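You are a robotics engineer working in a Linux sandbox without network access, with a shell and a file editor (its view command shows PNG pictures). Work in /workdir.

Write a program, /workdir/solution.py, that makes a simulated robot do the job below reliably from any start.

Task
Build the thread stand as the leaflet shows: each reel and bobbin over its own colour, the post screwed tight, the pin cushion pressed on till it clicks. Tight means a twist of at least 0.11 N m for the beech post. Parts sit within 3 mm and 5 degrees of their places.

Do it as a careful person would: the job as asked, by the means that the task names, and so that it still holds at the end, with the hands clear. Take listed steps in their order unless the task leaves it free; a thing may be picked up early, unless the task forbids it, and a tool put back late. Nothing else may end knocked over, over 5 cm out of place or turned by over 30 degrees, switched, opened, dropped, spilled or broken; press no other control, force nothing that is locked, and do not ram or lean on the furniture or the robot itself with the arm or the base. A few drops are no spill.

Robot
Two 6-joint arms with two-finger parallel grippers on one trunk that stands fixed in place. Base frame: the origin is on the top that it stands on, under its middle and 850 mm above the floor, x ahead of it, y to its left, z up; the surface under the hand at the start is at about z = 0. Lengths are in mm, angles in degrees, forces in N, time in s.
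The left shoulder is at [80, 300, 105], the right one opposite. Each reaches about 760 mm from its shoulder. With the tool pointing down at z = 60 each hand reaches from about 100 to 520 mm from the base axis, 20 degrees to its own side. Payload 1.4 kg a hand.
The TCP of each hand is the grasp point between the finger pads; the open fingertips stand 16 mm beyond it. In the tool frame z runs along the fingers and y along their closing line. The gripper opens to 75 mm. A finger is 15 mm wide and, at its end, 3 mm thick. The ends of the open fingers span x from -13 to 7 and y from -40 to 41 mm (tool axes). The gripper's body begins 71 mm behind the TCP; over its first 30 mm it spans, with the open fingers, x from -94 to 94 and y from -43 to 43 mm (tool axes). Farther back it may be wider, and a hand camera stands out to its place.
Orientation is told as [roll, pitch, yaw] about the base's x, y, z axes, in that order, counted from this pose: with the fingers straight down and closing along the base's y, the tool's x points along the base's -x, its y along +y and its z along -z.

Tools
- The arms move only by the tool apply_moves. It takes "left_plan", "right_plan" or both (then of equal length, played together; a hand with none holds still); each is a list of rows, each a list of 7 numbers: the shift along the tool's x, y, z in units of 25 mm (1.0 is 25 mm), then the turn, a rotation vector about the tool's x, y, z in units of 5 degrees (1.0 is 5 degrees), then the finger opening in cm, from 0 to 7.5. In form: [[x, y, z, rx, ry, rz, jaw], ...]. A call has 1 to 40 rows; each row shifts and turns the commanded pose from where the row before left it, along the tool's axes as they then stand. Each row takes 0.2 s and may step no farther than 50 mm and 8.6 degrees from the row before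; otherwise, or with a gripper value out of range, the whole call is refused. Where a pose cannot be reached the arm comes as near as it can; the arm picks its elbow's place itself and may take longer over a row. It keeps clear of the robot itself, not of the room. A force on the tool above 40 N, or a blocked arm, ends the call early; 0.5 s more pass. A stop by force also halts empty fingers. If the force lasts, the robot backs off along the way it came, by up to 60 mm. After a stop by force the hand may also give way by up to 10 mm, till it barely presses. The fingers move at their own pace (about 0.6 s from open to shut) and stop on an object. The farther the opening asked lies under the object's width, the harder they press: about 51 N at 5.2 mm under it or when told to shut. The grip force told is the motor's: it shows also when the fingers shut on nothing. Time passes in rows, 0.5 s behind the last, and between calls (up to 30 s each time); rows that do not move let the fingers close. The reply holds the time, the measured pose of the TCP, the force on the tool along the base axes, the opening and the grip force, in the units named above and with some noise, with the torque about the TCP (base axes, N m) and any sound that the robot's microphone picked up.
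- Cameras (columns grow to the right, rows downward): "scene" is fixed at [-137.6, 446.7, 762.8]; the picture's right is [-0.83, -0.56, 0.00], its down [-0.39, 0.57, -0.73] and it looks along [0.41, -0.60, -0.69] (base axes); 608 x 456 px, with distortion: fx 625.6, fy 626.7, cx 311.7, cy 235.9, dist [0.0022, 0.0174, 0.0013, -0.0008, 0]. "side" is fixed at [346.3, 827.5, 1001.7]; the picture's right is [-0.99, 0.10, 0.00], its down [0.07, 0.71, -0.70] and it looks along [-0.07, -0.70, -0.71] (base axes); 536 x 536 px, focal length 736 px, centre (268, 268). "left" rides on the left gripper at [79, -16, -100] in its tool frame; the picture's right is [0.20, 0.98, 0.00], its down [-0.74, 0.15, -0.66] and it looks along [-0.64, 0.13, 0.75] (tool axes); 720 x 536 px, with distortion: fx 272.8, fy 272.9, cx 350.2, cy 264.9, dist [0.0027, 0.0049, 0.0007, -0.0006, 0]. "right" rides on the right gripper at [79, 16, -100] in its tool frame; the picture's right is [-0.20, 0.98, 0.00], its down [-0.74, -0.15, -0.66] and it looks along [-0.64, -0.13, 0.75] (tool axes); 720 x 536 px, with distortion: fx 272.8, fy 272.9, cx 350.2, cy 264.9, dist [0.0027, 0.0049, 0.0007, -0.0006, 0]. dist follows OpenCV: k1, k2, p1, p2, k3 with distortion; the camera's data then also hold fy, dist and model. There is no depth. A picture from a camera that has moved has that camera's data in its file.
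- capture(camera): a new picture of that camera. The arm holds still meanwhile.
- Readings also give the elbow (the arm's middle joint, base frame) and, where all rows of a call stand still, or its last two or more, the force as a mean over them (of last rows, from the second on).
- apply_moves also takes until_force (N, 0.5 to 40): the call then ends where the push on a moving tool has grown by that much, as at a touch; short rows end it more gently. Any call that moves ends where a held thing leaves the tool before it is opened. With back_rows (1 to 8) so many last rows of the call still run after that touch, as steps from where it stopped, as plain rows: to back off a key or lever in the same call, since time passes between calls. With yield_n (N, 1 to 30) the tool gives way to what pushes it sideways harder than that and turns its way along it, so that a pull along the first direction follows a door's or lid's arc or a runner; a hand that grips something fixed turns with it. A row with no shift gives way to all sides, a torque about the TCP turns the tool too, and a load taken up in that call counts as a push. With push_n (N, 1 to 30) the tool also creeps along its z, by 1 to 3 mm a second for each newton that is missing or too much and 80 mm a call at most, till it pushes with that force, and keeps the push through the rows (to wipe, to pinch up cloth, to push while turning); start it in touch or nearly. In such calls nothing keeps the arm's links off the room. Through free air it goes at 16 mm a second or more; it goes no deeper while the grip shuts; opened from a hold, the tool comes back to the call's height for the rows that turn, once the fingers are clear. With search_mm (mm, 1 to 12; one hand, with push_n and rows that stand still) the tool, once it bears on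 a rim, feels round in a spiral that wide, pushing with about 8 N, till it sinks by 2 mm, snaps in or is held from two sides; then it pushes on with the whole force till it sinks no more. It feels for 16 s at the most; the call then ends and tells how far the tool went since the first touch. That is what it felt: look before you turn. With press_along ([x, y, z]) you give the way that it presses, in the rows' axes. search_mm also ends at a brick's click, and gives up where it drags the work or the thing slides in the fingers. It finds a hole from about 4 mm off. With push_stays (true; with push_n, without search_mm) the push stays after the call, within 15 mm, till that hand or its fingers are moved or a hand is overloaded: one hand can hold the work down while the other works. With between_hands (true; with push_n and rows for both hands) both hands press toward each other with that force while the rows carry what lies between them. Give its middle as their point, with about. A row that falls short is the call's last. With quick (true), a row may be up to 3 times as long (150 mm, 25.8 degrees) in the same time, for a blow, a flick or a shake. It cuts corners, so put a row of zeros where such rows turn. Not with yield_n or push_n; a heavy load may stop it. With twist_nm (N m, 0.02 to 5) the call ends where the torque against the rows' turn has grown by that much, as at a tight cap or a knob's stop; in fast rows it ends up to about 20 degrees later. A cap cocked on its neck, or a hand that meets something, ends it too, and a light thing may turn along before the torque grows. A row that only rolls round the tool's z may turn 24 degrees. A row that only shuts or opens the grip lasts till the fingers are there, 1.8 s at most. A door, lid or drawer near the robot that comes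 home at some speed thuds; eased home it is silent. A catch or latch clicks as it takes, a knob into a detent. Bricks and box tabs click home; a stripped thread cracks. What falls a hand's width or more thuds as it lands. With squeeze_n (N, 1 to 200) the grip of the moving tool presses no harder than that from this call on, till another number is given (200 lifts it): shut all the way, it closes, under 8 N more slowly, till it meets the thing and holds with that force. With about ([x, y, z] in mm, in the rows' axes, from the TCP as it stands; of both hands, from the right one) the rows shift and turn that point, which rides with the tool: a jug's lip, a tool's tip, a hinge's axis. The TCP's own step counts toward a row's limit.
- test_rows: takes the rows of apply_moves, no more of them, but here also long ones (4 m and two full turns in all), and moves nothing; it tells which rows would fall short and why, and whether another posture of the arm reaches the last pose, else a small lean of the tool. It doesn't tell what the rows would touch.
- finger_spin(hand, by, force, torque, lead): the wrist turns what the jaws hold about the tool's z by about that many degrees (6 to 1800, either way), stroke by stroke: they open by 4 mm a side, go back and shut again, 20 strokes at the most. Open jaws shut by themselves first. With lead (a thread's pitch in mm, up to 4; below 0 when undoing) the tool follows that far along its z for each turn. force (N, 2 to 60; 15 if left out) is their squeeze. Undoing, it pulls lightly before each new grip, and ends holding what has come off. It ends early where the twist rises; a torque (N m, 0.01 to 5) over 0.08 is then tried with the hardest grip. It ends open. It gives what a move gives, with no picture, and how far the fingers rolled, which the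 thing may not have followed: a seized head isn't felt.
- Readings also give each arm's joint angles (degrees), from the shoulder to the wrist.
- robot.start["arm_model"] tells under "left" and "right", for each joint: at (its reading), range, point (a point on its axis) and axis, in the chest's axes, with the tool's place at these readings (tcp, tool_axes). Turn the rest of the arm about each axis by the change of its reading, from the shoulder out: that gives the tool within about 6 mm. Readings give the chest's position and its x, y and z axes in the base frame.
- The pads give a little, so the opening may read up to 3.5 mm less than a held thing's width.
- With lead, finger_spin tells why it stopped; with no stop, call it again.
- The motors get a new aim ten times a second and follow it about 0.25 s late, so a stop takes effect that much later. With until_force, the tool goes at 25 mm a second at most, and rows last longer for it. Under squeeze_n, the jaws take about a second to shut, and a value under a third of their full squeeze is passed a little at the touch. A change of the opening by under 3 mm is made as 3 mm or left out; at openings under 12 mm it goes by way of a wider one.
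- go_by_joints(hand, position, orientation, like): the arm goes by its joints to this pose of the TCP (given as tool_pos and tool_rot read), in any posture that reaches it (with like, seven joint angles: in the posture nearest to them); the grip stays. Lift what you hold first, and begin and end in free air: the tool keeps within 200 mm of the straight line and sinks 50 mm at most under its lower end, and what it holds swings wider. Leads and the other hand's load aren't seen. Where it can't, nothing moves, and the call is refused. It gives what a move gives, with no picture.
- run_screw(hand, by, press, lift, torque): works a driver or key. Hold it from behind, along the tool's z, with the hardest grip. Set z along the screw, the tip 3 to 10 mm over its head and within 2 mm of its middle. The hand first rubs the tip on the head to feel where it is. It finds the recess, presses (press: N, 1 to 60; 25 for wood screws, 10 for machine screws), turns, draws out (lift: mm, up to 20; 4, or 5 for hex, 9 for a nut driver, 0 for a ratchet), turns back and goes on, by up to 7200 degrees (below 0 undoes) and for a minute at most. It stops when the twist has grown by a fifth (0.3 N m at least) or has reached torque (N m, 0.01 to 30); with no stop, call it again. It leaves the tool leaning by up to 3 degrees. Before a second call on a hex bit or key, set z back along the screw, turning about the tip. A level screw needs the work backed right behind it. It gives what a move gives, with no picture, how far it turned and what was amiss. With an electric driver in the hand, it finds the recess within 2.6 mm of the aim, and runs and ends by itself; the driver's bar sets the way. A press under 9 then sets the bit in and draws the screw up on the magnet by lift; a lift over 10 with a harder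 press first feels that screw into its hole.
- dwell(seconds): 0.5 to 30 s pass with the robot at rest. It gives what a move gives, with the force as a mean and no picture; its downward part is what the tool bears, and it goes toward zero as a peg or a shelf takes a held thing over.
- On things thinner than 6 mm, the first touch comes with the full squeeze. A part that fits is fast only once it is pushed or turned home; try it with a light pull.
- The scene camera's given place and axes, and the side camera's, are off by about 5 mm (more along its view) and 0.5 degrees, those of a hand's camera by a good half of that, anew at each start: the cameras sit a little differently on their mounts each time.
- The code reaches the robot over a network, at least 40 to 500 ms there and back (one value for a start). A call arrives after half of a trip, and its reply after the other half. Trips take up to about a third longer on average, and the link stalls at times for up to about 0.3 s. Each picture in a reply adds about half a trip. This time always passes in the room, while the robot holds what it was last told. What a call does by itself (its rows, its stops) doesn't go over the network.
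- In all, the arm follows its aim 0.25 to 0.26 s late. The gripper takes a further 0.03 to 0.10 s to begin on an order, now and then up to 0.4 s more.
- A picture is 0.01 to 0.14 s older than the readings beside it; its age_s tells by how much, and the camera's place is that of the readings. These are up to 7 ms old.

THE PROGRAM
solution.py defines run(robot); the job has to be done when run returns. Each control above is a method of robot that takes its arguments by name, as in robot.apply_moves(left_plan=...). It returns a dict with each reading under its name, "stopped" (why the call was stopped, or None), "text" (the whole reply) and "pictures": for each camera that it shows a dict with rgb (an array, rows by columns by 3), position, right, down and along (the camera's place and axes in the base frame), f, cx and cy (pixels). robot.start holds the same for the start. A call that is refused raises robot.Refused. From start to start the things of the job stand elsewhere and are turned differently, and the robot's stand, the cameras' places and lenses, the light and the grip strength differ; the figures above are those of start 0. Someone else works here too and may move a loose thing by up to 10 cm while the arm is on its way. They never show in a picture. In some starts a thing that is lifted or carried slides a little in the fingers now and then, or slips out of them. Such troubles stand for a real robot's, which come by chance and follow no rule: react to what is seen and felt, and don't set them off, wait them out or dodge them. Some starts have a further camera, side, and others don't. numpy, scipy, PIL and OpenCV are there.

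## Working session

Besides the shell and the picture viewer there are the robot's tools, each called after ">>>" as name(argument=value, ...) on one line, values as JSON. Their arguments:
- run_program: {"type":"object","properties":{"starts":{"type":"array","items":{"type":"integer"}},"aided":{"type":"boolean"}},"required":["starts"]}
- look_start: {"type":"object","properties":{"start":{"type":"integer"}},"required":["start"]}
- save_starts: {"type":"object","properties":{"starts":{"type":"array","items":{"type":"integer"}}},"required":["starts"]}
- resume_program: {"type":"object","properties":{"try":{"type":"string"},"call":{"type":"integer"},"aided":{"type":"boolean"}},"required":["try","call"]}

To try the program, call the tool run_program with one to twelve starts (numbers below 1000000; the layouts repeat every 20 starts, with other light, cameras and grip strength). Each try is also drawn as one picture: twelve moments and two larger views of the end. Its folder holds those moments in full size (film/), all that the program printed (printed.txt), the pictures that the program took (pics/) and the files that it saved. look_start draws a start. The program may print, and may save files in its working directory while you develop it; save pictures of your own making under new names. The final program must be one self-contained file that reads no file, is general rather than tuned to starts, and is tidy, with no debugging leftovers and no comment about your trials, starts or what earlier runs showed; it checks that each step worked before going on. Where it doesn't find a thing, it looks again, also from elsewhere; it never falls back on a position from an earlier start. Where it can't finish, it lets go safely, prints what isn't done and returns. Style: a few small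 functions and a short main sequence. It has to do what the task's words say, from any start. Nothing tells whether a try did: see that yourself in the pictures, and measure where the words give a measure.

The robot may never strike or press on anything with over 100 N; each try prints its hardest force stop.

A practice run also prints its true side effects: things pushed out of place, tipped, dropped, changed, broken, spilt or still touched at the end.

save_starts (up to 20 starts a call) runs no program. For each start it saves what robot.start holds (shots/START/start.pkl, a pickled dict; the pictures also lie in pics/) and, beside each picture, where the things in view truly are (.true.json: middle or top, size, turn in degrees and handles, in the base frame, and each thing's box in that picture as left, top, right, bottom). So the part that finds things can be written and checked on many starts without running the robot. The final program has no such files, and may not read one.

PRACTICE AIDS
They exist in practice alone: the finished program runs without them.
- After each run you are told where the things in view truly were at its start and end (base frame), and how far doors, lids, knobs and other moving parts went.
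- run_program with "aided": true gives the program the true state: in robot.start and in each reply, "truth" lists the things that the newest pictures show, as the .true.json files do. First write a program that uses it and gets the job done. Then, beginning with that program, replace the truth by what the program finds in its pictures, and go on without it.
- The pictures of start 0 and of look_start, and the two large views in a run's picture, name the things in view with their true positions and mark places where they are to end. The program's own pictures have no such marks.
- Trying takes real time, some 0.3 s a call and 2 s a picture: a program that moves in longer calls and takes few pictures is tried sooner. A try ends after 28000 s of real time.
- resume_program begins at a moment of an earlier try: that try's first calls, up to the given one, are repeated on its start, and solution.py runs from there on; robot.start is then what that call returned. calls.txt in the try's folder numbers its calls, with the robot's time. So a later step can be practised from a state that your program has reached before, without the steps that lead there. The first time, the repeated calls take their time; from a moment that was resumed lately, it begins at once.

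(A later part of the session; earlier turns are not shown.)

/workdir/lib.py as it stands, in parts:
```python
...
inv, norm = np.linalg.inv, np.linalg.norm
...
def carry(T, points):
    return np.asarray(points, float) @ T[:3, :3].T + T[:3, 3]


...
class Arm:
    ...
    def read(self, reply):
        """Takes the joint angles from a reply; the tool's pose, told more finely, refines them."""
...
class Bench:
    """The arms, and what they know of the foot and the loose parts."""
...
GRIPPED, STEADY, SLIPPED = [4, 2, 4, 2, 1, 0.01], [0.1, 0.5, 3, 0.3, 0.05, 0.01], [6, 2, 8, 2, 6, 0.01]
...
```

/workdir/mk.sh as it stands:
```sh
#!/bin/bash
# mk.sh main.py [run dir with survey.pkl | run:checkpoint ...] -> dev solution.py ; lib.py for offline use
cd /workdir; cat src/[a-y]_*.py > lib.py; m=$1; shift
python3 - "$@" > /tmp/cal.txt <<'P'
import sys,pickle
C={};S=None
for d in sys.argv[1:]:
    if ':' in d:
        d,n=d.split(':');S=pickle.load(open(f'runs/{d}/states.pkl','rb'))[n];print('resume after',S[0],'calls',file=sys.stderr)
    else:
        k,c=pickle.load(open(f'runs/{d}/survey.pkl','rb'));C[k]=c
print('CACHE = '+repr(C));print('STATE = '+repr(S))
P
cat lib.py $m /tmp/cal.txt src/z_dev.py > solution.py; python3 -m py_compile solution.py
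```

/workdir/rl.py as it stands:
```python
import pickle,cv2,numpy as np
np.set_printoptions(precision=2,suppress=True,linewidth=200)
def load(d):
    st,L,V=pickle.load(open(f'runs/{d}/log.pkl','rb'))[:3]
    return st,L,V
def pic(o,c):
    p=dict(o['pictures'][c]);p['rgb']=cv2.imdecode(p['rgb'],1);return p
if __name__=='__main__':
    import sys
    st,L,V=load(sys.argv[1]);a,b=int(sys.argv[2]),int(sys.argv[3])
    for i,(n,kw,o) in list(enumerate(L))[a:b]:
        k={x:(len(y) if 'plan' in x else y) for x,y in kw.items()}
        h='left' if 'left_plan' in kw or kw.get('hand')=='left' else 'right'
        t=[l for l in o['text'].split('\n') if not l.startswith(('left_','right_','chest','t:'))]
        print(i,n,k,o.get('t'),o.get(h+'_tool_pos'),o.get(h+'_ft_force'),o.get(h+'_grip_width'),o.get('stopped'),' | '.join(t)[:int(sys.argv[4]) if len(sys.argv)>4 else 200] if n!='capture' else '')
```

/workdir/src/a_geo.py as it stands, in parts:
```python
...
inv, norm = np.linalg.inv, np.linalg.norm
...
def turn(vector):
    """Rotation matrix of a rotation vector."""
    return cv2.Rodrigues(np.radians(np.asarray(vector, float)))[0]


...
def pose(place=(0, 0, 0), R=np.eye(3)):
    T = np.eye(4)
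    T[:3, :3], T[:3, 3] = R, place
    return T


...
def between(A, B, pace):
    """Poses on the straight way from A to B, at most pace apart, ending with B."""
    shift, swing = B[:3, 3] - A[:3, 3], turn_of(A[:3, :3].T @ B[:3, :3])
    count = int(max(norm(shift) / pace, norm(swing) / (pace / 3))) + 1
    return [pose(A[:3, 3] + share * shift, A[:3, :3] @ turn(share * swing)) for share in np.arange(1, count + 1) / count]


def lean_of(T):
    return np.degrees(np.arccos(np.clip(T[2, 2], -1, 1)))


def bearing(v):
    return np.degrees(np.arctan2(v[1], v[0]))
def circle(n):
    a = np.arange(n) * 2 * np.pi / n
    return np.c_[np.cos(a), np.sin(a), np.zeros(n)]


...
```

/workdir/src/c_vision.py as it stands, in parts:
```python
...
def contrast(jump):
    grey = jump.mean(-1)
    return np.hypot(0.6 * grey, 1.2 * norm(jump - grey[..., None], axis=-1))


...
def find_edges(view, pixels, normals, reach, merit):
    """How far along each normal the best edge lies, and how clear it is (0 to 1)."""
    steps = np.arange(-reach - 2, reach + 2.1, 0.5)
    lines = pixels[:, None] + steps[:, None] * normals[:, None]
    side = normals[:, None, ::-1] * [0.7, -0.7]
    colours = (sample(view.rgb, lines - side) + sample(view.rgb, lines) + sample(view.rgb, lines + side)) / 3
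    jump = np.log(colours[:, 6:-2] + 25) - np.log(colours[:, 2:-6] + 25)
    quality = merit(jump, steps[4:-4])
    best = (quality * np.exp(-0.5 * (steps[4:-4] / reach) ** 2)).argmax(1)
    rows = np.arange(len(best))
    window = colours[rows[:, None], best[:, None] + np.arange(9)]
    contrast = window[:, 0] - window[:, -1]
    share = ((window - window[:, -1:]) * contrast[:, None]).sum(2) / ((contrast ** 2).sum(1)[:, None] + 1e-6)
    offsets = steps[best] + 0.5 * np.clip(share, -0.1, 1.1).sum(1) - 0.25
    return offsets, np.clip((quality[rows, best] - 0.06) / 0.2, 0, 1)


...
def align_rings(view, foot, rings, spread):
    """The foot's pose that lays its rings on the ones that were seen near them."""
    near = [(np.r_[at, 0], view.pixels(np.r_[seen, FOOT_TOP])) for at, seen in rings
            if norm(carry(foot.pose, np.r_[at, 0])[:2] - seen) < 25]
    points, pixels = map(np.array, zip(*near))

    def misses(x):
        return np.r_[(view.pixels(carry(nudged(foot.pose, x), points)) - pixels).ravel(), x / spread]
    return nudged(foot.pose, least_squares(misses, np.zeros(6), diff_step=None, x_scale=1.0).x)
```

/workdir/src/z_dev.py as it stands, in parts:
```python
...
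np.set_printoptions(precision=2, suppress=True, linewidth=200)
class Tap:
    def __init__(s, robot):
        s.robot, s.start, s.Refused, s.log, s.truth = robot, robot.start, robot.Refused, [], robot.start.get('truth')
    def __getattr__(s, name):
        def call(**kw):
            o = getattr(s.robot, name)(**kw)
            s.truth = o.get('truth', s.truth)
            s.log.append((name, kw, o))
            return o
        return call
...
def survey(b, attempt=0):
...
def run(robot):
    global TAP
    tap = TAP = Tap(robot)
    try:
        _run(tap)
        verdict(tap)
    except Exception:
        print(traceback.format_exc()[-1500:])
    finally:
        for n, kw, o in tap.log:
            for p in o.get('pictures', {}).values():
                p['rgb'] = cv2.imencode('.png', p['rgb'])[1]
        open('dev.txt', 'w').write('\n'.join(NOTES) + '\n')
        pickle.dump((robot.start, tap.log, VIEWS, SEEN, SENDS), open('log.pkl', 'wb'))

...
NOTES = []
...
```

```bash
cd /workdir && python3 rl.py 031_start40 441 453 80 | cut -c1-220; python3 rl.py 031_start40 518 527 80 | cut -c1-220; echo; python3 rl.py 031_start89 436 450 80 | cut -c1-220; cat sv.py; grep -n "bobbin" runs/031_start40/dev.txt | head
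```

```text
441 apply_moves {'right_plan': 23} 823.0 [263.9, -301.9, 78.7] [0.2, -0.1, 1.4] 35.9 None right joints allow a turn about the tool's z of: [110.0, -140.0]
442 capture {'camera': 'right'} None None None None None 
443 go_by_joints {'hand': 'right', 'position': [263.8967952289582, -301.90386894271086, 78.6933071376248], 'orientation': [-0.5116362797950651, -17.42050808056274, -11.580019527747544], 'like': [0.39450844262878726, -21.
444 apply_moves {'right_plan': 5} 826.1 [266.0, -300.9, 34.4] [0.3, 1.1, 0.8] 35.9 None right joints allow a turn about the tool's z of: [110.0, -140.0]
445 capture {'camera': 'right'} None None None None None 
446 apply_moves {'right_plan': 2} 827.6 [268.9, -300.9, 34.8] [0.3, -0.3, 0.5] 35.9 None right joints allow a turn about the tool's z of: [110.0, -140.0]
447 apply_moves {'right_plan': 2} 828.8 [268.1, -300.6, 34.9] [0.8, -0.7, 0.6] 35.9 None right joints allow a turn about the tool's z of: [110.0, -140.0]
448 go_by_joints {'hand': 'right', 'position': [268.1020913181485, -300.6192178500011, 34.88848977097646], 'orientation': [0.23109619374404008, -20.212697302226093, -11.568713294625349], 'like': [0.656546039129812, -20.7
449 apply_moves {'right_plan': 4} 831.2 [265.7, -301.2, 27.7] [-1.0, -1.2, 0.6] 35.9 None right joints allow a turn about the tool's z of: [110.0, -140.0]
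450 apply_moves {'right_plan': 2} 832.5 [265.3, -301.9, 27.4] [-3.2, 0.0, 2.1] 19.1 None right joints allow a turn about the tool's z of: [110.0, -140.0]
451 apply_moves {'right_plan': 4} 834.1 [264.0, -301.9, 51.9] [0.4, -0.2, -1.8] 19.1 None right joints allow a turn about the tool's z of: [110.0, -140.0]
452 capture {'camera': 'right'} None None None None None 
518 apply_moves {'right_plan': 2} 923.5 [264.9, -352.8, 78.8] [-2.0, 0.0, -1.4] 36.8 None right joints allow a turn about the tool's z of: [130.0, -130.0]
519 go_by_joints {'hand': 'right', 'position': [264.8944389307449, -352.81272936594246, 78.79903501663912], 'orientation': [-1.451615875603919, -17.208651025515632, -13.492071198880048], 'like': [-13.242611310655635, -19
520 apply_moves {'right_plan': 5} 926.2 [267.3, -353.9, 35.0] [0.5, -0.9, 1.3] 36.8 None right joints allow a turn about the tool's z of: [130.0, -130.0]
521 capture {'camera': 'right'} None None None None None 
522 apply_moves {'right_plan': 2} 927.8 [268.1, -352.1, 34.7] [0.8, -0.4, 0.5] 36.8 None right joints allow a turn about the tool's z of: [130.0, -130.0]
523 go_by_joints {'hand': 'right', 'position': [268.0993015093989, -352.09460528987285, 34.697897706488845], 'orientation': [-1.3118544248977195, -19.710131686002534, -12.924701275608685], 'like': [-12.980213800243163, -
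524 apply_moves {'right_plan': 4} 930.4 [265.8, -351.9, 27.9] [-1.4, -0.2, 1.8] 36.8 None right joints allow a turn about the tool's z of: [130.0, -130.0]
525 apply_moves {'right_plan': 2} 931.8 [265.4, -352.6, 27.9] [-1.0, -0.3, 1.3] 19.1 None right joints allow a turn about the tool's z of: [130.0, -130.0]
526 apply_moves {'right_plan': 4} 933.3 [264.2, -352.7, 52.2] [0.3, 0.1, -0.9] 18.9 None right joints allow a turn about the tool's z of: [130.0, -130.0]

436 apply_moves {'right_plan': 23} 783.3 [262.8, -302.1, 73.8] [-1.0, 0.8, 0.1] 35.8 None right joints allow a turn about the tool's z of: [130.0, -120.0]
437 capture {'camera': 'right'} None None None None None 
438 go_by_joints {'hand': 'right', 'position': [262.78739679668354, -302.0965056132924, 73.80742093850131], 'orientation': [0.9890679438642097, -11.231176617939512, 2.9925012993414004], 'like': [-1.2045297165583324, -15.
439 apply_moves {'right_plan': 5} 786.1 [263.9, -300.1, 29.6] [0.6, 0.0, 1.0] 35.8 None right joints allow a turn about the tool's z of: [130.0, -120.0]
440 capture {'camera': 'right'} None None None None None 
441 apply_moves {'right_plan': 2} 787.5 [266.4, -298.7, 29.7] [1.0, -1.1, 0.6] 35.8 None right joints allow a turn about the tool's z of: [130.0, -120.0]
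442 go_by_joints {'hand': 'right', 'position': [266.3969147492097, -298.7002876787462, 29.707133247961508], 'orientation': [0.7894258766175762, -14.27780288324163, 3.9872570572009383], 'like': [-0.2656606241583448, -14.6
443 apply_moves {'right_plan': 5} 790.1 [262.9, -299.2, 21.7] [-0.2, -0.6, 0.7] 35.8 None right joints allow a turn about the tool's z of: [130.0, -120.0]
444 apply_moves {'right_plan': 2} 791.3 [262.9, -299.1, 21.7] [1.0, -0.6, 1.6] 19.6 None right joints allow a turn about the tool's z of: [130.0, -120.0]
445 apply_moves {'right_plan': 4} 792.8 [261.7, -299.3, 45.8] [-0.5, 0.4, -1.4] 19.6 None right joints allow a turn about the tool's z of: [130.0, -120.0]
446 capture {'camera': 'right'} None None None None None 
447 apply_moves {'right_plan': 3} 794.7 [262.1, -299.4, 89.1] [0.4, -0.1, -1.2] 19.6 None right joints allow a turn about the tool's z of: [130.0, -120.0]
448 apply_moves {'right_plan': 12} 797.8 [356.7, -98.7, 135.4] [-2.5, -2.3, -2.3] 19.6 None right joints allow a turn about the tool's z of: [120.0, -120.0]
449 capture {'camera': 'right'} None None None None None 
from ov import *
import sys
def seen(d):
    st,arms,V=views(d);S=pickle.load(open(f'runs/{d}/log.pkl','rb'))[3];out=[]
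    for i,kind,col,sunk,T0,T1,sc,spread in S:
        t=Stand(T1) if kind=='foot' else Part(kind,col,T1)
        if kind=='foot' and sunk: t.parts=[Part(*p) for p in sunk]
        if kind!='foot': t.sunk=sunk
        out.append((i,V[i],t,T0,sc,spread))
    return out
if __name__=='__main__':
    want=[int(a) for a in sys.argv[2].split(',')];foot=len(sys.argv)>3 and 'f' in sys.argv[3];draw=not(len(sys.argv)>3 and 'n' in sys.argv[3])
    ims=[]
    for i,v,t,T0,sc,sp in seen(sys.argv[1]):
        if i in want and (t.kind=='foot')==foot:
            im=crop(v,t,size=460,pad=20,draw=draw);cv2.putText(im,f'{i} {sc:.2f}',(5,20),0,.7,(255,255,255),2);ims.append(im)
    save(ims,min(4,len(ims)))
93:439 == green bobbin over the green ring right (12, -12, 0) [ 244. -300.    4.]
94:455    see green bobbin 0.12 74 0.0 [4, 2, 4, 2, 1, 0.01] [ 0.  0. -0. -0. -0.]
95:455    see green bobbin 0.22 86 0.0 [4, 2, 4, 2, 1, 0.01] [ 0.  0. -0. -0. -0.]
96:455    see green bobbin 0.11 99 0.0 [4, 2, 4, 2, 1, 0.01] [ 0.  0. -0. -0. -0.]
97:455    see green bobbin 0.08 98 0.0 [4, 2, 4, 2, 1, 0.01] [ 0.  0. -0. -0. -0.]
98:455    see green bobbin 0.64 69 0.6426004490905879 [6, 2, 8, 2, 6, 0.01] [-0.8  0.1  0.5 -0.2  2.3]
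103:479 == yellow bobbin over the yellow ring right (12, 0, 0) [ 244. -197.    4.]
104:492    see yellow bobbin 0.25 83 0.0 [4, 2, 4, 2, 1, 0.01] [ 0.  0.  0. -0.  0.]
105:492    see yellow bobbin 0.26 85 0.0 [4, 2, 4, 2, 1, 0.01] [ 0.  0.  0. -0.  0.]
106:492    see yellow bobbin 0.1 99 0.0 [4, 2, 4, 2, 1, 0.01] [ 0.  0.  0. -0.  0.]
```

```bash
cd /workdir && cat > t19.py <<'P'
from lib import *
import pickle,sys
np.set_printoptions(precision=1,suppress=True,linewidth=200)
for d in sys.argv[1:]:
    st,L,V,S,SE=pickle.load(open(f'runs/{d}/log.pkl','rb'));V={v[0]:v for v in V}
    out=[];last=None
    for i,kind,col,sunk,T0,T1,sc,spread in S:
        if kind=='bobbin' and V[i][3]<25 and sc>.5 and list(spread)==GRIPPED and col!=last:
            G=V[i][4];last=col
            tips=carry(inv(T1)@G,[[x,y,16] for x in(-6.6,6.2) for y in(-10,10)])[:,2]
            out.append(f'{col[0]} tips {tips.min():.1f}..{tips.max():.1f}')
    tray=[t['centre'] for t in st['truth'] if t['name']=='reel tray'],[[t['centre'] for t in o['truth'] if t['name']=='reel tray'] for n,k,o in L if o.get('truth')]
    e=[t for t in tray[1] if t][-1]
    print(d,out,np.array(e[0])-tray[0][0] if tray[0] else '',flush=True)
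P
python3 t19.py 031_start40 031_start15 031_start19 031_start18 031_start75 031_start89 031_start91 031_start102 030_start40; python3 sv.py 031_start40 445,452,521,527 n
```

```text
031_start40 ['g tips 0.8..3.9', 'y tips 1.7..4.5', 'b tips 1.3..4.3', 'r tips 2.0..4.9'] [ 1. 15.  0.]
031_start15 ['g tips 2.1..4.8', 'y tips 1.5..4.3', 'b tips 2.3..5.2', 'r tips 5.4..8.3'] [0. 0. 0.]
031_start19 ['g tips 2.9..5.9', 'y tips 2.3..5.1', 'b tips 2.1..4.9', 'r tips 3.0..5.9'] [0. 0. 0.]
031_start18 ['g tips 3.1..5.9', 'y tips 2.8..5.7', 'b tips 2.7..5.4', 'r tips 3.6..6.4'] [ 1. -1.  0.]
031_start75 ['g tips 2.9..5.7', 'y tips 2.4..5.3', 'b tips 2.3..5.2', 'r tips 2.6..5.6'] [0. 0. 0.]
031_start89 ['g tips 2.1..4.9', 'y tips 2.4..5.1', 'b tips 1.9..4.7', 'r tips 3.4..6.3'] [0. 0. 0.]
031_start91 ['g tips 3.3..6.1', 'y tips 2.2..5.1', 'b tips 2.9..5.8', 'r tips 1.3..4.0'] [0. 0. 0.]
031_start102 ['g tips 3.3..6.0', 'y tips 2.9..5.7', 'b tips 2.6..5.4', 'r tips 3.6..6.5'] [0. 0. 0.]
030_start40 ['g tips 1.3..4.2', 'y tips 1.7..4.6', 'b tips 1.3..4.2', 'r tips 2.0..4.8'] [ 4. 14.  0.]
```

View /workdir/v/m1.png

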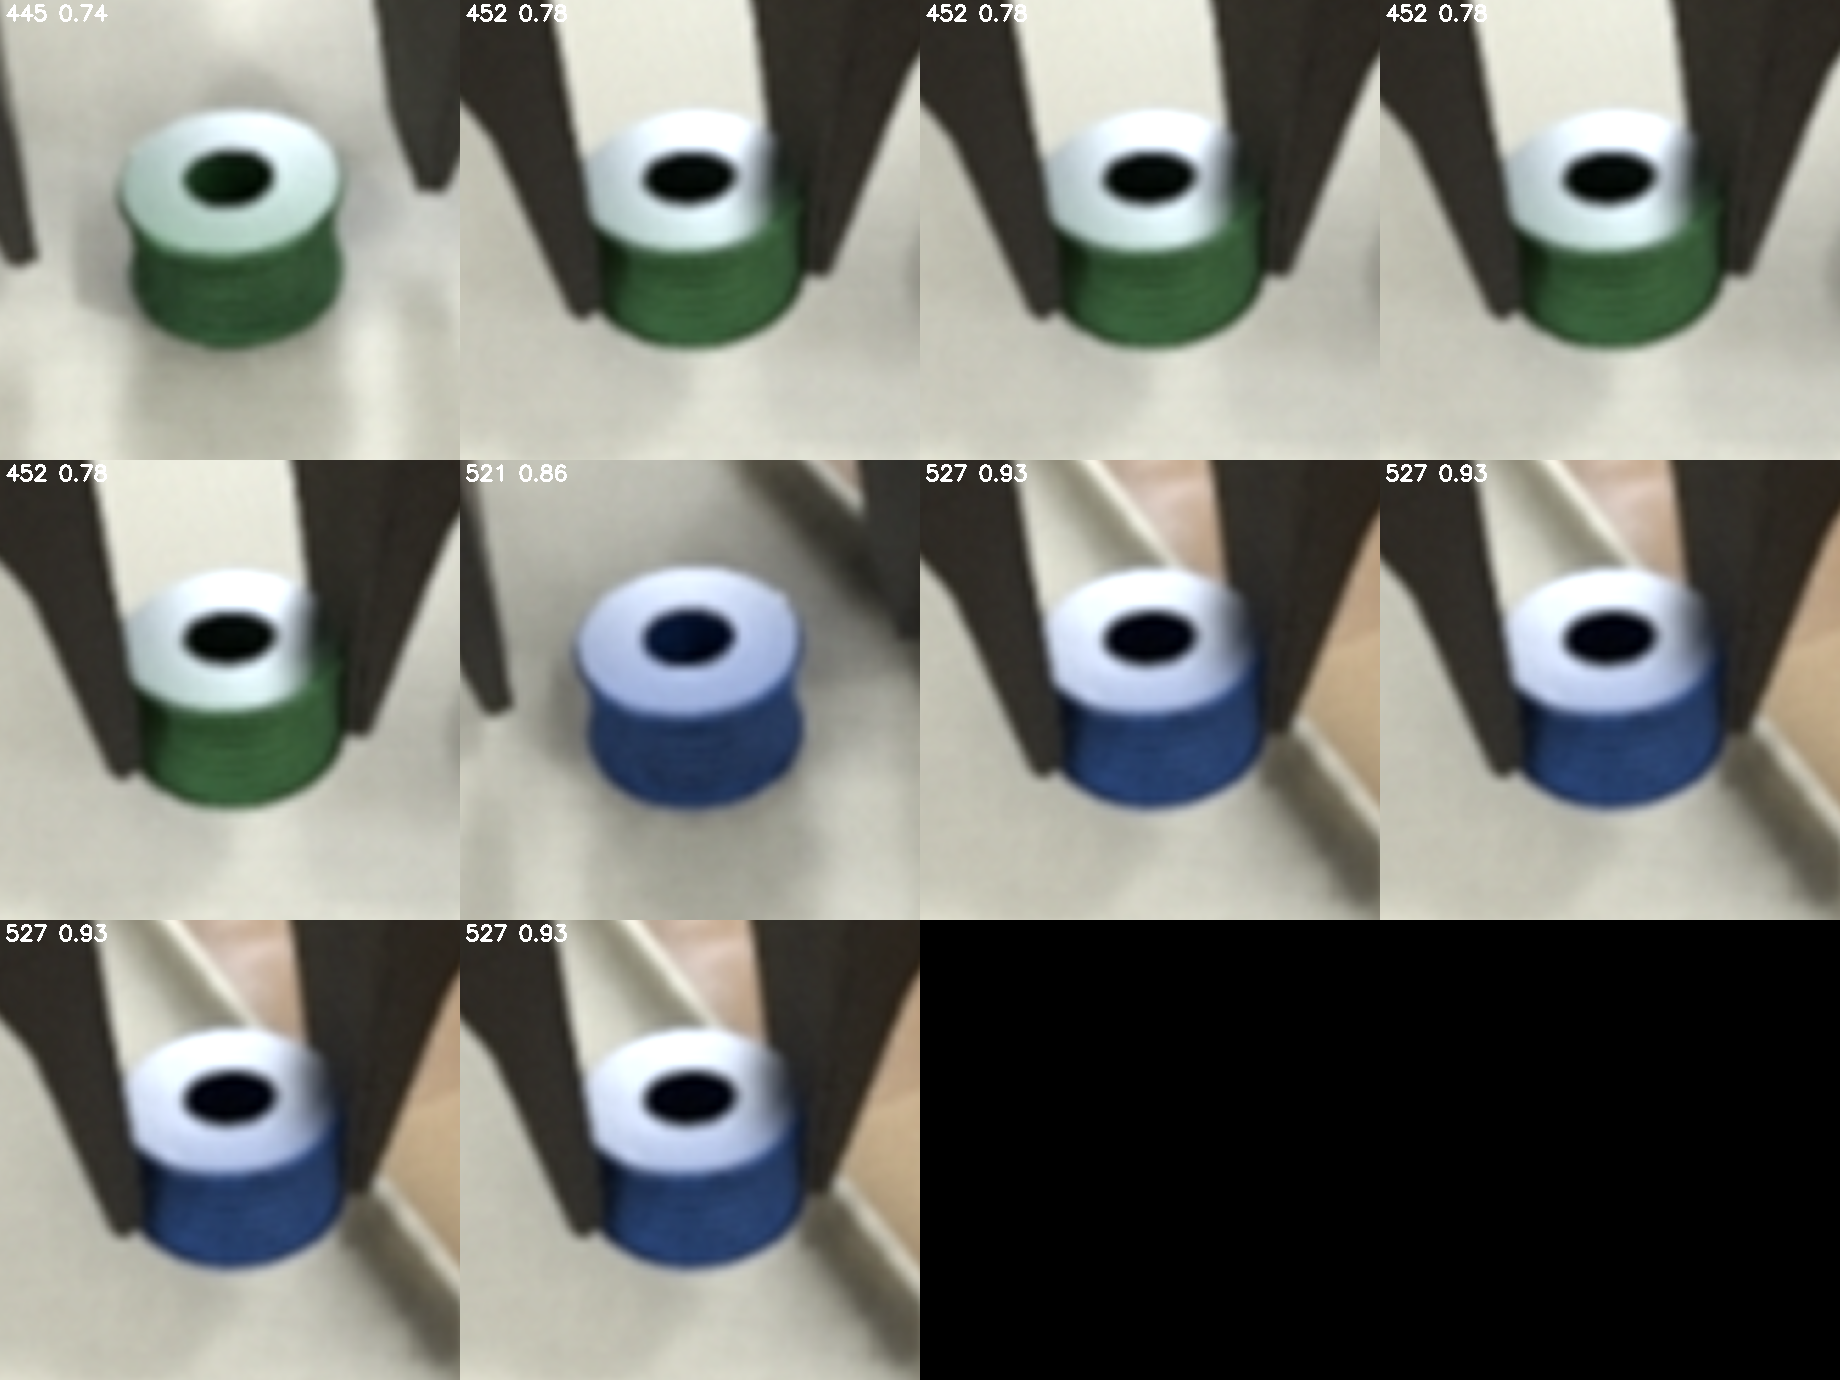

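```bash
cd /workdir && ls -ld --time-style=full-iso runs/031_* runs/030_* | awk '{print $6,$7,$9}'; ls -l --time-style=full-iso runs/031_start15 | head -20; cat runs/031_start15/dev.txt | tail -5 | cut -c1-200; cat x13.py | head -30
```

```text
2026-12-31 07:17:51.134617239 runs/030_start13
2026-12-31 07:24:52.078632624 runs/030_start14
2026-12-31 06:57:38.158572906 runs/030_start15
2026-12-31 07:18:39.838619019 runs/030_start16
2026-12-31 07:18:50.674619415 runs/030_start18
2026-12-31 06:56:12.914569790 runs/030_start19
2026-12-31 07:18:00.138617568 runs/030_start26
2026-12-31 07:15:39.030612411 runs/030_start37
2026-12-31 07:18:36.066618881 runs/030_start40
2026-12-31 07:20:13.558622444 runs/030_start43
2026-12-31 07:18:41.414619076 runs/030_start52
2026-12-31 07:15:27.382611985 runs/030_start66
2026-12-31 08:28:00.078771072 runs/031_start102
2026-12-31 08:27:22.694769706 runs/031_start15
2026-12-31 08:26:30.018767781 runs/031_start18
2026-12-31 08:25:46.030766173 runs/031_start19
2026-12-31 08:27:14.478769406 runs/031_start40
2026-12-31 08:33:55.510784063 runs/031_start75
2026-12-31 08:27:07.482769150 runs/031_start89
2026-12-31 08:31:47.890779399 runs/031_start91
total 90896
-rw-r--r-- 1 agent agent      858 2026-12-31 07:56:59.116008037 +0000 cal.pkl
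-rw-r--r-- 1 agent agent    14331 1970-01-01 00:00:00.000000000 +0000 calls.txt
-rw-r--r-- 1 agent agent    11564 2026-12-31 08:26:53.195078882 +0000 dev.txt
drwxr-xr-x 2 agent agent     4096 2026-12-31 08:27:22.454769697 +0000 film
-rw-r--r-- 1 agent agent  1654267 1970-01-01 00:00:00.000000000 +0000 film.png
-rw-r--r-- 1 agent agent 91144233 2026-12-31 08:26:53.290768631 +0000 log.pkl
drwxr-xr-x 2 agent agent    12288 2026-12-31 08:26:50.632048875 +0000 pics
-rw-r--r-- 1 agent agent      143 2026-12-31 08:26:50.646768535 +0000 printed.txt
-rw-r--r-- 1 agent agent    72538 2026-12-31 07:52:13.712975909 +0000 solution.py
-rw-r--r-- 1 agent agent   138764 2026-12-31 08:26:40.083319784 +0000 states.pkl
-rw-r--r-- 1 agent agent     3247 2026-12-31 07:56:59.115784607 +0000 survey.pkl
601    see purple cushion 0.0 110 0.0 [4, 2, 4, 2, 1, 0.01] [-0.  0.  0. -0.  0.]
607  lined [-0.7 -0.3  5.8] lean 1.4 err (array([ 0.9, -0. , -0.6]), 2)
608  lowered [  0.2   0.5 -10.9] [-1.3, -1.6, 0.5]
615  pressed None [  0.2   0.8 -12. ] [1.4, 0.6, 3.1] [(174.8, 1.4), (174.6, 0.4), (165.5, 0.6), (164.5, -0.4), (164.5, 1.2), (164.4, 0.7), (147.4, 0.5), (147.5, 7.3), (146.0, 11.8), (145.9, 12.6), (1
618  confirmed [ 0.  -0.  -0.2  0.  -0.1] 0.75
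STEPS[1:] = STEPS[-1:]
```

```bash
cd /workdir && cat src/[a-y]_*.py > /tmp/final.py && python3 - <<'P'
import ast,re
s=open('/tmp/final.py').read();t=ast.parse(s)
for i,l in enumerate(s.split('\n'),1):
    if len(l)>120: print('long',i,len(l),l[:100])
names=set()
for n in ast.walk(t):
    if isinstance(n,(ast.FunctionDef,ast.ClassDef)): names.add(n.name)
    if isinstance(n,ast.Name) and isinstance(n.ctx,ast.Store): names.add(n.id)
    if isinstance(n,ast.Attribute) and isinstance(n.ctx,ast.Store): names.add(n.attr)
    if isinstance(n,ast.arg): names.add(n.arg)
for n in sorted(names):
    if len(re.findall(r'\b'+n+r'\b',s))<2: print('unused',n)
fs=sorted(((n.end_lineno-n.lineno+1,n.name) for n in ast.walk(t) if isinstance(n,ast.FunctionDef)),reverse=True);print(len(fs),fs[:12])
P
grep -n "spin" runs/031_start15/calls.txt | cut -c1-250; tail -3 runs/031_start15/calls.txt; grep -n "#" /tmp/final.py | cut -c1-200
```

```text
long 70 121     return [pose(A[:3, 3] + share * shift, A[:3, :3] @ turn(share * swing)) for share in np.arange(1
long 1224 125 FEELING = np.vstack([np.zeros((3, 3)), circle(6)[[0, 3, 1, 4, 2, 5]]])     # where a part is tried, 
unused lean_of
unused run
144 [(26, 'cross'), (25, 'find_mount'), (23, 'sight'), (23, 'screw_tight'), (23, 'grip'), (22, 'likely_places'), (21, 'calibrate'), (20, 'outline'), (18, 'survey'), (18, 'start_on'), (17, 'study_foot'), (16, 'send')]
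108:108 220.7 s finger_spin
114:114 256.2 s finger_spin
120:120 292.8 s finger_spin
126:126 329.2 s finger_spin
132:132 348.9 s finger_spin
138:138 370.7 s finger_spin
623 1051.4 s apply_moves
624 1052.5 s apply_moves
625 1052.7 s capture
24:# ---------------------------------------------------------------- geometry
91:# ---------------------------------------------------------------- the parts
93:# Profiles as (radius, height, surface up to the next point); "own" is the part's colour.
107:# Hue range and least saturation of each surface.
111:FOOT_TOP = 27.6     # the level of the coloured rings
116:# A finger's outline as its camera sees it, from the back of the finger round the tip (tool frame).
250:# ---------------------------------------------------------------- seeing
509:# ---------------------------------------------------------------- the arms
512:FRICTION = np.array([0.4, 0.3, 0.8, 0.75, 0.6, 0.6])     # how far an unloaded joint trails its command
513:STIFFNESS = np.radians([80, 80, 80, 10, 10, 10])         # N m for a degree that a joint gives way
514:PLAY = np.array([0.18, 0.0, 0.0, 0.0, 0.06, 0.0])        # how far a link trails its motor
515:# Spread of what the readings miss: six joint offsets, sag of three joints per N m, shift of the arm's base.
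518:ELBOW_LEAST, ELBOW_EASY = 30.0, 55.0     # a nearly straight arm moves erratically
519:CAMERA_ROOM = 70.0     # between the hand's camera and the middle of the arm's own base
521:POISE = 9.0     # the height from which the last, exact move down begins
838:# ---------------------------------------------------------------- the bench
840:# Each kind: the height on which it stands at first, how high over the foot it sits in the end,
841:# and how far it slides from where it begins to go on.
859:# Views of the whole bench: distance from the arm's base, bearing inward, height, tilt, swing.
862:# Views of the foot: distance before it, to its side, height, tilt, swing.
992:# ---------------------------------------------------------------- planning
994:# Where each kind is gripped: height on the part, its width there, and how far beyond the TCP that lies.
997:ROOM = 8.0      # between each open finger and the part
999:HOVER = 52.0    # from where the hand looks at a part before it takes it
1000:APPROACH = 18.0     # how high over its entry a part arrives
1105:# ---------------------------------------------------------------- handling
1107:# How far a held part may lie from where it is thought to be: after the grip, later on, and after a slip.
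1109:SLIDES = (7, 14, 21, 28)    # guesses at how far it has slid down between the fingers
1220:# ---------------------------------------------------------------- the steps
1222:TWIST = 0.18        # N m, with a margin over the 0.11 that count as tight
1224:FEELING = np.vstack([np.zeros((3, 3)), circle(6)[[0, 3, 1, 4, 2, 5]]])     # where a part is tried, one place after the other
1225:LEEWAY = {"post": 0.55, "spindle": 0.55, "reel": 1.2, "bobbin": 1.2, "cushion": 0.55}     # how well each kind is aimed
```

```bash
cd /workdir && python3 - <<'P'
p='src/a_geo.py';s=open(p).read()
s=s.replace('''def lean_of(T):
    return np.degrees(np.arccos(np.clip(T[2, 2], -1, 1)))


''','')
s=s.replace('''    count = int(max(norm(shift) / pace, norm(swing) / (pace / 3))) + 1
    return [pose(A[:3, 3] + share * shift, A[:3, :3] @ turn(share * swing)) for share in np.arange(1, count + 1) / count]
''','''    count = int(max(norm(shift) / pace, norm(swing) / (pace / 3))) + 1
    shares = np.arange(1, count + 1) / count
    return [pose(A[:3, 3] + share * shift, A[:3, :3] @ turn(share * swing)) for share in shares]
''')
open(p,'w').write(s)
p='src/z_dev.py';s=open(p).read()
s=s.replace("class Tap:","def lean_of(T): return np.degrees(np.arccos(np.clip(T[2, 2], -1, 1)))\nclass Tap:")
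open(p,'w').write(s)
p='src/g_steps.py';s=open(p).read()
s=s.replace('''FEELING = np.vstack([np.zeros((3, 3)), circle(6)[[0, 3, 1, 4, 2, 5]]])     # where a part is tried, one place after the other
LEEWAY = {"post": 0.55, "spindle": 0.55, "reel": 1.2, "bobbin": 1.2, "cushion": 0.55}     # how well each kind is aimed
''','''# How well each kind is aimed, and where round its seat it is tried, one place after the other.
LEEWAY = {"post": 0.55, "spindle": 0.55, "reel": 1.2, "bobbin": 1.2, "cushion": 0.55}
FEELING = np.vstack([np.zeros((3, 3)), circle(6)[[0, 3, 1, 4, 2, 5]]])
''')
open(p,'w').write(s)
p='src/c_vision.py';s=open(p).read()
s=s.replace('''    contrast = window[:, 0] - window[:, -1]
    share = ((window - window[:, -1:]) * contrast[:, None]).sum(2) / ((contrast ** 2).sum(1)[:, None] + 1e-6)
''','''    span = window[:, 0] - window[:, -1]
    share = ((window - window[:, -1:]) * span[:, None]).sum(2) / ((span ** 2).sum(1)[:, None] + 1e-6)
''')
s=s.replace("least_squares(misses, np.zeros(6), diff_step=None, x_scale=1.0).x)","least_squares(misses, np.zeros(6)).x)")
open(p,'w').write(s)
P
cat > x14.py <<'P'

def run(robot):
    bench = Bench(robot)
    for attempt in range(3):
        try:
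            bench.survey(attempt)
        except Failed as why:
            print(attempt, 'failed', why); continue
        T = robot.start['truth']; f = [t for t in T if 'foot' in t['name']][0]
        off = []
        for p in bench.parts:
            c = [np.array(t['centre'][:2]) - f['centre'][:2] for t in T if p.kind in t['name'] and 'tray' not in t['name'] and (p.kind not in ('reel', 'bobbin') or p.colour in t['name'])]
            off.append(round(min([norm(x - (p.pose[:2, 3] - bench.stand.pose[:2, 3])) for x in c], default=-1)))
        print(attempt, len(bench.parts), bench.stand.pose[:2, 3].round(), off, [a.errors[:6].round(1).tolist() for a in bench.arms], [n for n in NOTES if 'misfit' in n][-2][-150:])
P
sed -i 's/        verdict(tap)/        verdict(tap) if len(BENCH.stand.parts) else None/' src/z_dev.py; ./mk.sh x14.py
```

```text
(no output)
```

>>> run_program(starts=[4,10,15], aided=true)

```text
start 4: the program ran to its end; ended at 321 s after 171 calls; force stops 0; side effects: none; picture: runs/032_start4/film.png
truly, at the start (base frame, mm): stone stand foot middle [310.0, -146.0, 21.0], turned -88.0 degrees; brass spindle middle [337.0, 138.0, 53.0], turned -88.0 degrees; red cotton reel middle [335.0, -400.0, 25.0], turned -90.0 degrees; red machine bobbin middle [265.0, -350.0, 10.0], turned -90.0 degrees; brass spindle middle [338.0, 93.0, 53.0], turned -88.0 degrees; blue cotton reel middle [335.0, -298.0, 25.0], turned -90.0 degrees; blue machine bobbin middle [265.0, -452.0, 10.0], turned -90.0 degrees; brass spindle middle [340.0, 48.0, 53.0], turned -88.0 degrees; yellow cotton reel middle [335.0, -452.0, 25.0], turned -90.0 degrees; yellow machine bobbin middle [265.0, -299.0, 10.0], turned -90.0 degrees; brass spindle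 middle [341.0, 3.0, 53.0], turned -88.0 degrees; green cotton reel middle [335.0, -349.0, 25.0], turned -90.0 degrees; green machine bobbin middle [265.0, -401.0, 10.0], turned -90.0 degrees; beech post middle [261.0, 114.0, 58.0], turned -88.0 degrees; purple pin cushion middle [263.0, 29.0, 22.0], turned -88.0 degrees; spindle tray middle [294.0, 70.0, 13.0], turned -88.0 degrees
truly, at the end (base frame, mm): stone stand foot middle [310.0, -146.0, 21.0], turned -88.0 degrees; brass spindle middle [337.0, 138.0, 53.0], turned -88.0 degrees; red cotton reel middle [335.0, -400.0, 25.0], turned -90.0 degrees; red machine bobbin middle [265.0, -350.0, 10.0], turned -90.0 degrees; brass spindle middle [338.0, 93.0, 53.0], turned -88.0 degrees; blue cotton reel middle [335.0, -298.0, 25.0], turned -90.0 degrees; blue machine bobbin middle [265.0, -452.0, 10.0], turned -90.0 degrees; brass spindle middle [340.0, 48.0, 53.0], turned -88.0 degrees; yellow cotton reel middle [335.0, -452.0, 25.0], turned -90.0 degrees; yellow machine bobbin middle [265.0, -299.0, 10.0], turned -90.0 degrees; brass spindle middle [341.0, 3.0, 53.0], turned -88.0 degrees; green cotton reel middle [335.0, -349.0, 25.0], turned -90.0 degrees; green machine bobbin middle [265.0, -401.0, 10.0], turned -90.0 degrees; beech post middle [261.0, 114.0, 58.0], turned -88.0 degrees; purple pin cushion middle [263.0, 29.0, 22.0], turned -88.0 degrees; reel tray middle [300.0, -375.0, 6.0], turned -90.0 degrees
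0 14 [ 298. -149.] [5, 6, 5, 3, 4, 5, 7, 4, 7, 6, 4, 7, 5, 3] [[-0.5, -0.4, -1.5, 3.7, 0.5, 1.8], [1.0, -0.3, -1.3, 1.3, -0.1, -1.4]] 56 misfit ['r2', 'r2', 'r1', 'r1', 'r1', 'r2', 'r1', 'r1', 'r1', 'r4', 'l2', 'l1', 'l1', 'l1', 'l1', 'l1', 'l1', 'r1', 'r1', 'r1', 'r2', 'r2']
1 14 [ 297. -149.] [4, 4, 2, 2, 4, 5, 5, 4, 5, 5, 3, 5, 4, 3] [[-0.4, -0.4, -1.1, 3.6, 0.5, 1.7], [1.1, -0.5, -0.6, 1.1, -0.2, -1.1]] 113 misfit ['r2', 'r1', 'r1', 'r2', 'r2', 'r1', 'r2', 'r1', 'r1', 'r1', 'r3', 'l1', 'l1', 'l1', 'l1', 'l1', 'l1', 'r2', 'r1', 'r1', 'r1']
2 14 [ 298. -149.] [5, 3, 4, 6, 5, 6, 7, 4, 6, 5, 4, 6, 5, 4] [[-0.7, -0.5, -0.8, 3.4, 0.5, 1.7], [1.0, -0.3, -1.8, 1.3, -0.2, -1.5]] 170 misfit ['r2', 'r1', 'r1', 'r1', 'r2', 'r2', 'r2', 'r2', 'r1', 'r3', 'l1', 'l1', 'l1', 'l1', 'l1', 'l1', 'r1', 'r1', 'r1', 'r1']

start 10: the program ran to its end; ended at 329 s after 177 calls; force stops 0; side effects: none; picture: runs/032_start10/film.png
truly, at the start (base frame, mm): stone stand foot middle [303.0, -118.0, 21.0], turned -96.0 degrees; brass spindle middle [345.0, 182.0, 53.0], turned -90.0 degrees; red cotton reel middle [335.0, -350.0, 25.0], turned -90.0 degrees; red machine bobbin middle [265.0, -300.0, 10.0], turned -90.0 degrees; brass spindle middle [345.0, 137.0, 53.0], turned -90.0 degrees; blue cotton reel middle [335.0, -248.0, 25.0], turned -90.0 degrees; blue machine bobbin middle [265.0, -402.0, 10.0], turned -90.0 degrees; brass spindle middle [345.0, 93.0, 53.0], turned -90.0 degrees; yellow cotton reel middle [335.0, -402.0, 25.0], turned -90.0 degrees; yellow machine bobbin middle [265.0, -249.0, 10.0], turned -90.0 degrees; brass spindle middle [345.0, 47.0, 53.0], turned -90.0 degrees; green cotton reel middle [335.0, -299.0, 25.0], turned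 -90.0 degrees; green machine bobbin middle [265.0, -351.0, 10.0], turned -90.0 degrees; beech post middle [268.0, 160.0, 58.0], turned -90.0 degrees; purple pin cushion middle [268.0, 75.0, 22.0], turned -90.0 degrees; reel tray middle [300.0, -325.0, 6.0], turned -90.0 degrees
truly, at the end (base frame, mm): stone stand foot middle [303.0, -118.0, 21.0], turned -96.0 degrees; brass spindle middle [345.0, 182.0, 53.0], turned -90.0 degrees; red cotton reel middle [335.0, -350.0, 25.0], turned -90.0 degrees; red machine bobbin middle [265.0, -300.0, 10.0], turned -90.0 degrees; brass spindle middle [345.0, 137.0, 53.0], turned -90.0 degrees; blue cotton reel middle [335.0, -248.0, 25.0], turned -90.0 degrees; blue machine bobbin middle [265.0, -402.0, 10.0], turned -90.0 degrees; brass spindle middle [345.0, 93.0, 53.0], turned -90.0 degrees; yellow cotton reel middle [335.0, -402.0, 25.0], turned -90.0 degrees; yellow machine bobbin middle [265.0, -249.0, 10.0], turned -90.0 degrees; brass spindle middle [345.0, 47.0, 53.0], turned -90.0 degrees; green cotton reel middle [335.0, -299.0, 25.0], turned -90.0 degrees; green machine bobbin middle [265.0, -351.0, 10.0], turned -90.0 degrees; beech post middle [268.0, 160.0, 58.0], turned -90.0 degrees; purple pin cushion middle [268.0, 75.0, 22.0], turned -90.0 degrees; reel tray middle [300.0, -325.0, 6.0], turned -90.0 degrees
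0 14 [ 306. -119.] [5, 4, 5, 3, 4, 3, 4, 3, 3, 3, 2, 4, 3, 3] [[-0.5, -0.6, -0.6, -0.8, 0.5, 4.3], [1.1, -0.3, -1.9, -1.9, 1.3, -1.6]] 58 misfit ['r2', 'r1', 'r1', 'r1', 'r1', 'r1', 'r2', 'r1', 'r2', 'r3', 'l3', 'l1', 'l1', 'l1', 'l1', 'l1', 'l1', 'l3', 'r3', 'r1', 'r2', 'r2', 'r2']
1 14 [ 306. -119.] [4, 3, 3, 4, 4, 3, 2, 1, 2, 2, 2, 3, 2, 3] [[-0.3, -0.7, -0.6, -0.8, 0.5, 4.3], [1.3, -0.6, -1.2, -2.0, 1.3, -1.3]] 117 misfit ['r2', 'r1', 'r2', 'r2', 'r2', 'r2', 'r1', 'r2', 'r1', 'r1', 'r3', 'l2', 'l1', 'l1', 'l1', 'l1', 'l1', 'l1', 'l2', 'r2', 'r2', 'r1', 'r1']
2 14 [ 307. -120.] [6, 3, 4, 5, 6, 3, 4, 2, 3, 3, 2, 4, 3, 4] [[-0.7, -0.9, -0.2, -0.9, 0.5, 4.2], [1.2, -0.6, -2.1, -1.9, 1.3, -1.8]] 176 misfit ['r3', 'r2', 'r1', 'r1', 'r1', 'r1', 'r1', 'r1', 'r2', 'r3', 'l2', 'l2', 'l1', 'l1', 'l2', 'l1', 'l2', 'r1', 'r1', 'r1', 'r1']

start 15: the program ran to its end; ended at 357 s after 195 calls; force stops 0; side effects: none; picture: runs/032_start15/film.png
truly, at the start (base frame, mm): stone stand foot middle [294.0, -60.0, 21.0], turned -87.0 degrees; brass spindle middle [345.0, 232.0, 53.0], turned -90.0 degrees; red cotton reel middle [335.0, -300.0, 25.0], turned -90.0 degrees; red machine bobbin middle [265.0, -250.0, 10.0], turned -90.0 degrees; brass spindle middle [345.0, 187.0, 53.0], turned -90.0 degrees; blue cotton reel middle [335.0, -198.0, 25.0], turned -90.0 degrees; blue machine bobbin middle [265.0, -352.0, 10.0], turned -90.0 degrees; brass spindle middle [345.0, 143.0, 53.0], turned -90.0 degrees; yellow cotton reel middle [335.0, -352.0, 25.0], turned -90.0 degrees; yellow machine bobbin middle [265.0, -199.0, 10.0], turned -90.0 degrees; brass spindle middle [345.0, 97.0, 53.0], turned -90.0 degrees; green cotton reel middle [335.0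, -249.0, 25.0], turned -90.0 degrees; green machine bobbin middle [265.0, -301.0, 10.0], turned -90.0 degrees; beech post middle [268.0, 210.0, 58.0], turned -90.0 degrees; purple pin cushion middle [268.0, 125.0, 22.0], turned -90.0 degrees; reel tray middle [300.0, -275.0, 6.0], turned -90.0 degrees
truly, at the end (base frame, mm): stone stand foot middle [294.0, -60.0, 21.0], turned -87.0 degrees; brass spindle middle [345.0, 232.0, 53.0], turned -90.0 degrees; red cotton reel middle [335.0, -300.0, 25.0], turned -90.0 degrees; red machine bobbin middle [265.0, -250.0, 10.0], turned -90.0 degrees; brass spindle middle [345.0, 187.0, 53.0], turned -90.0 degrees; blue cotton reel middle [335.0, -198.0, 25.0], turned -90.0 degrees; blue machine bobbin middle [265.0, -352.0, 10.0], turned -90.0 degrees; brass spindle middle [345.0, 143.0, 53.0], turned -90.0 degrees; yellow cotton reel middle [335.0, -352.0, 25.0], turned -90.0 degrees; yellow machine bobbin middle [265.0, -199.0, 10.0], turned -90.0 degrees; brass spindle middle [345.0, 97.0, 53.0], turned -90.0 degrees; green cotton reel middle [335.0, -249.0, 25.0], turned -90.0 degrees; green machine bobbin middle [265.0, -301.0, 10.0], turned -90.0 degrees; beech post middle [268.0, 210.0, 58.0], turned -90.0 degrees; purple pin cushion middle [268.0, 125.0, 22.0], turned -90.0 degrees; reel tray middle [300.0, -275.0, 6.0], turned -90.0 degrees
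0 14 [290. -63.] [5, 4, 3, 2, 4, 4, 5, 3, 4, 4, 3, 4, 3, 3] [[-0.6, -0.9, 0.0, 0.9, -0.3, -0.9], [1.5, -0.9, -1.6, -0.4, 1.4, -0.4]] 64 misfit ['r3', 'r1', 'r1', 'r2', 'r2', 'r1', 'r3', 'r2', 'r3', 'l3', 'l1', 'l1', 'l2', 'l2', 'l2', 'l1', 'l1', 'l4', 'l3', 'r2', 'r2', 'r2', 'r1']
1 14 [290. -64.] [5, 3, 3, 4, 4, 4, 5, 4, 4, 4, 2, 4, 3, 3] [[-0.7, -1.0, 0.2, 0.7, -0.3, -1.0], [1.6, -0.5, -1.0, -0.5, 1.4, -0.3]] isfit ['r2', 'r2', 'r1', 'r1', 'r2', 'r1', 'r2', 'r1', 'r3', 'r3', 'r4', 'l2', 'l1', 'l1', 'l3', 'l1', 'l2', 'l1', 'l1', 'l3', 'l3', 'r3', 'r1', 'r1']
2 14 [291. -64.] [5, 2, 3, 4, 5, 5, 5, 3, 5, 4, 3, 5, 3, 3] [[-0.8, -1.0, 0.0, 0.6, -0.2, -0.8], [1.5, -0.6, -1.8, -0.4, 1.4, -0.7]] 194 misfit ['r3', 'r1', 'r1', 'r2', 'r1', 'r2', 'r1', 'r3', 'r2', 'r3', 'l2', 'l2', 'l2', 'l2', 'l2', 'l2', 'l1', 'l2', 'l4', 'r3', 'r2', 'r1', 'r2']
```

```bash
cd /workdir && cat > fin.sh <<'P'
#!/bin/bash
cd /workdir; cat src/[a-y]_*.py > solution.py; python3 -m py_compile solution.py; cp solution.py lib.py; md5sum solution.py; wc -l solution.py
P
chmod +x fin.sh; ./fin.sh; grep -n "truth\|open(\|pickle" solution.py; awk 'length>120' solution.py
```

```text
a9f5fe45873bed89f645ca5dea077eb9  solution.py
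1395 solution.py
```

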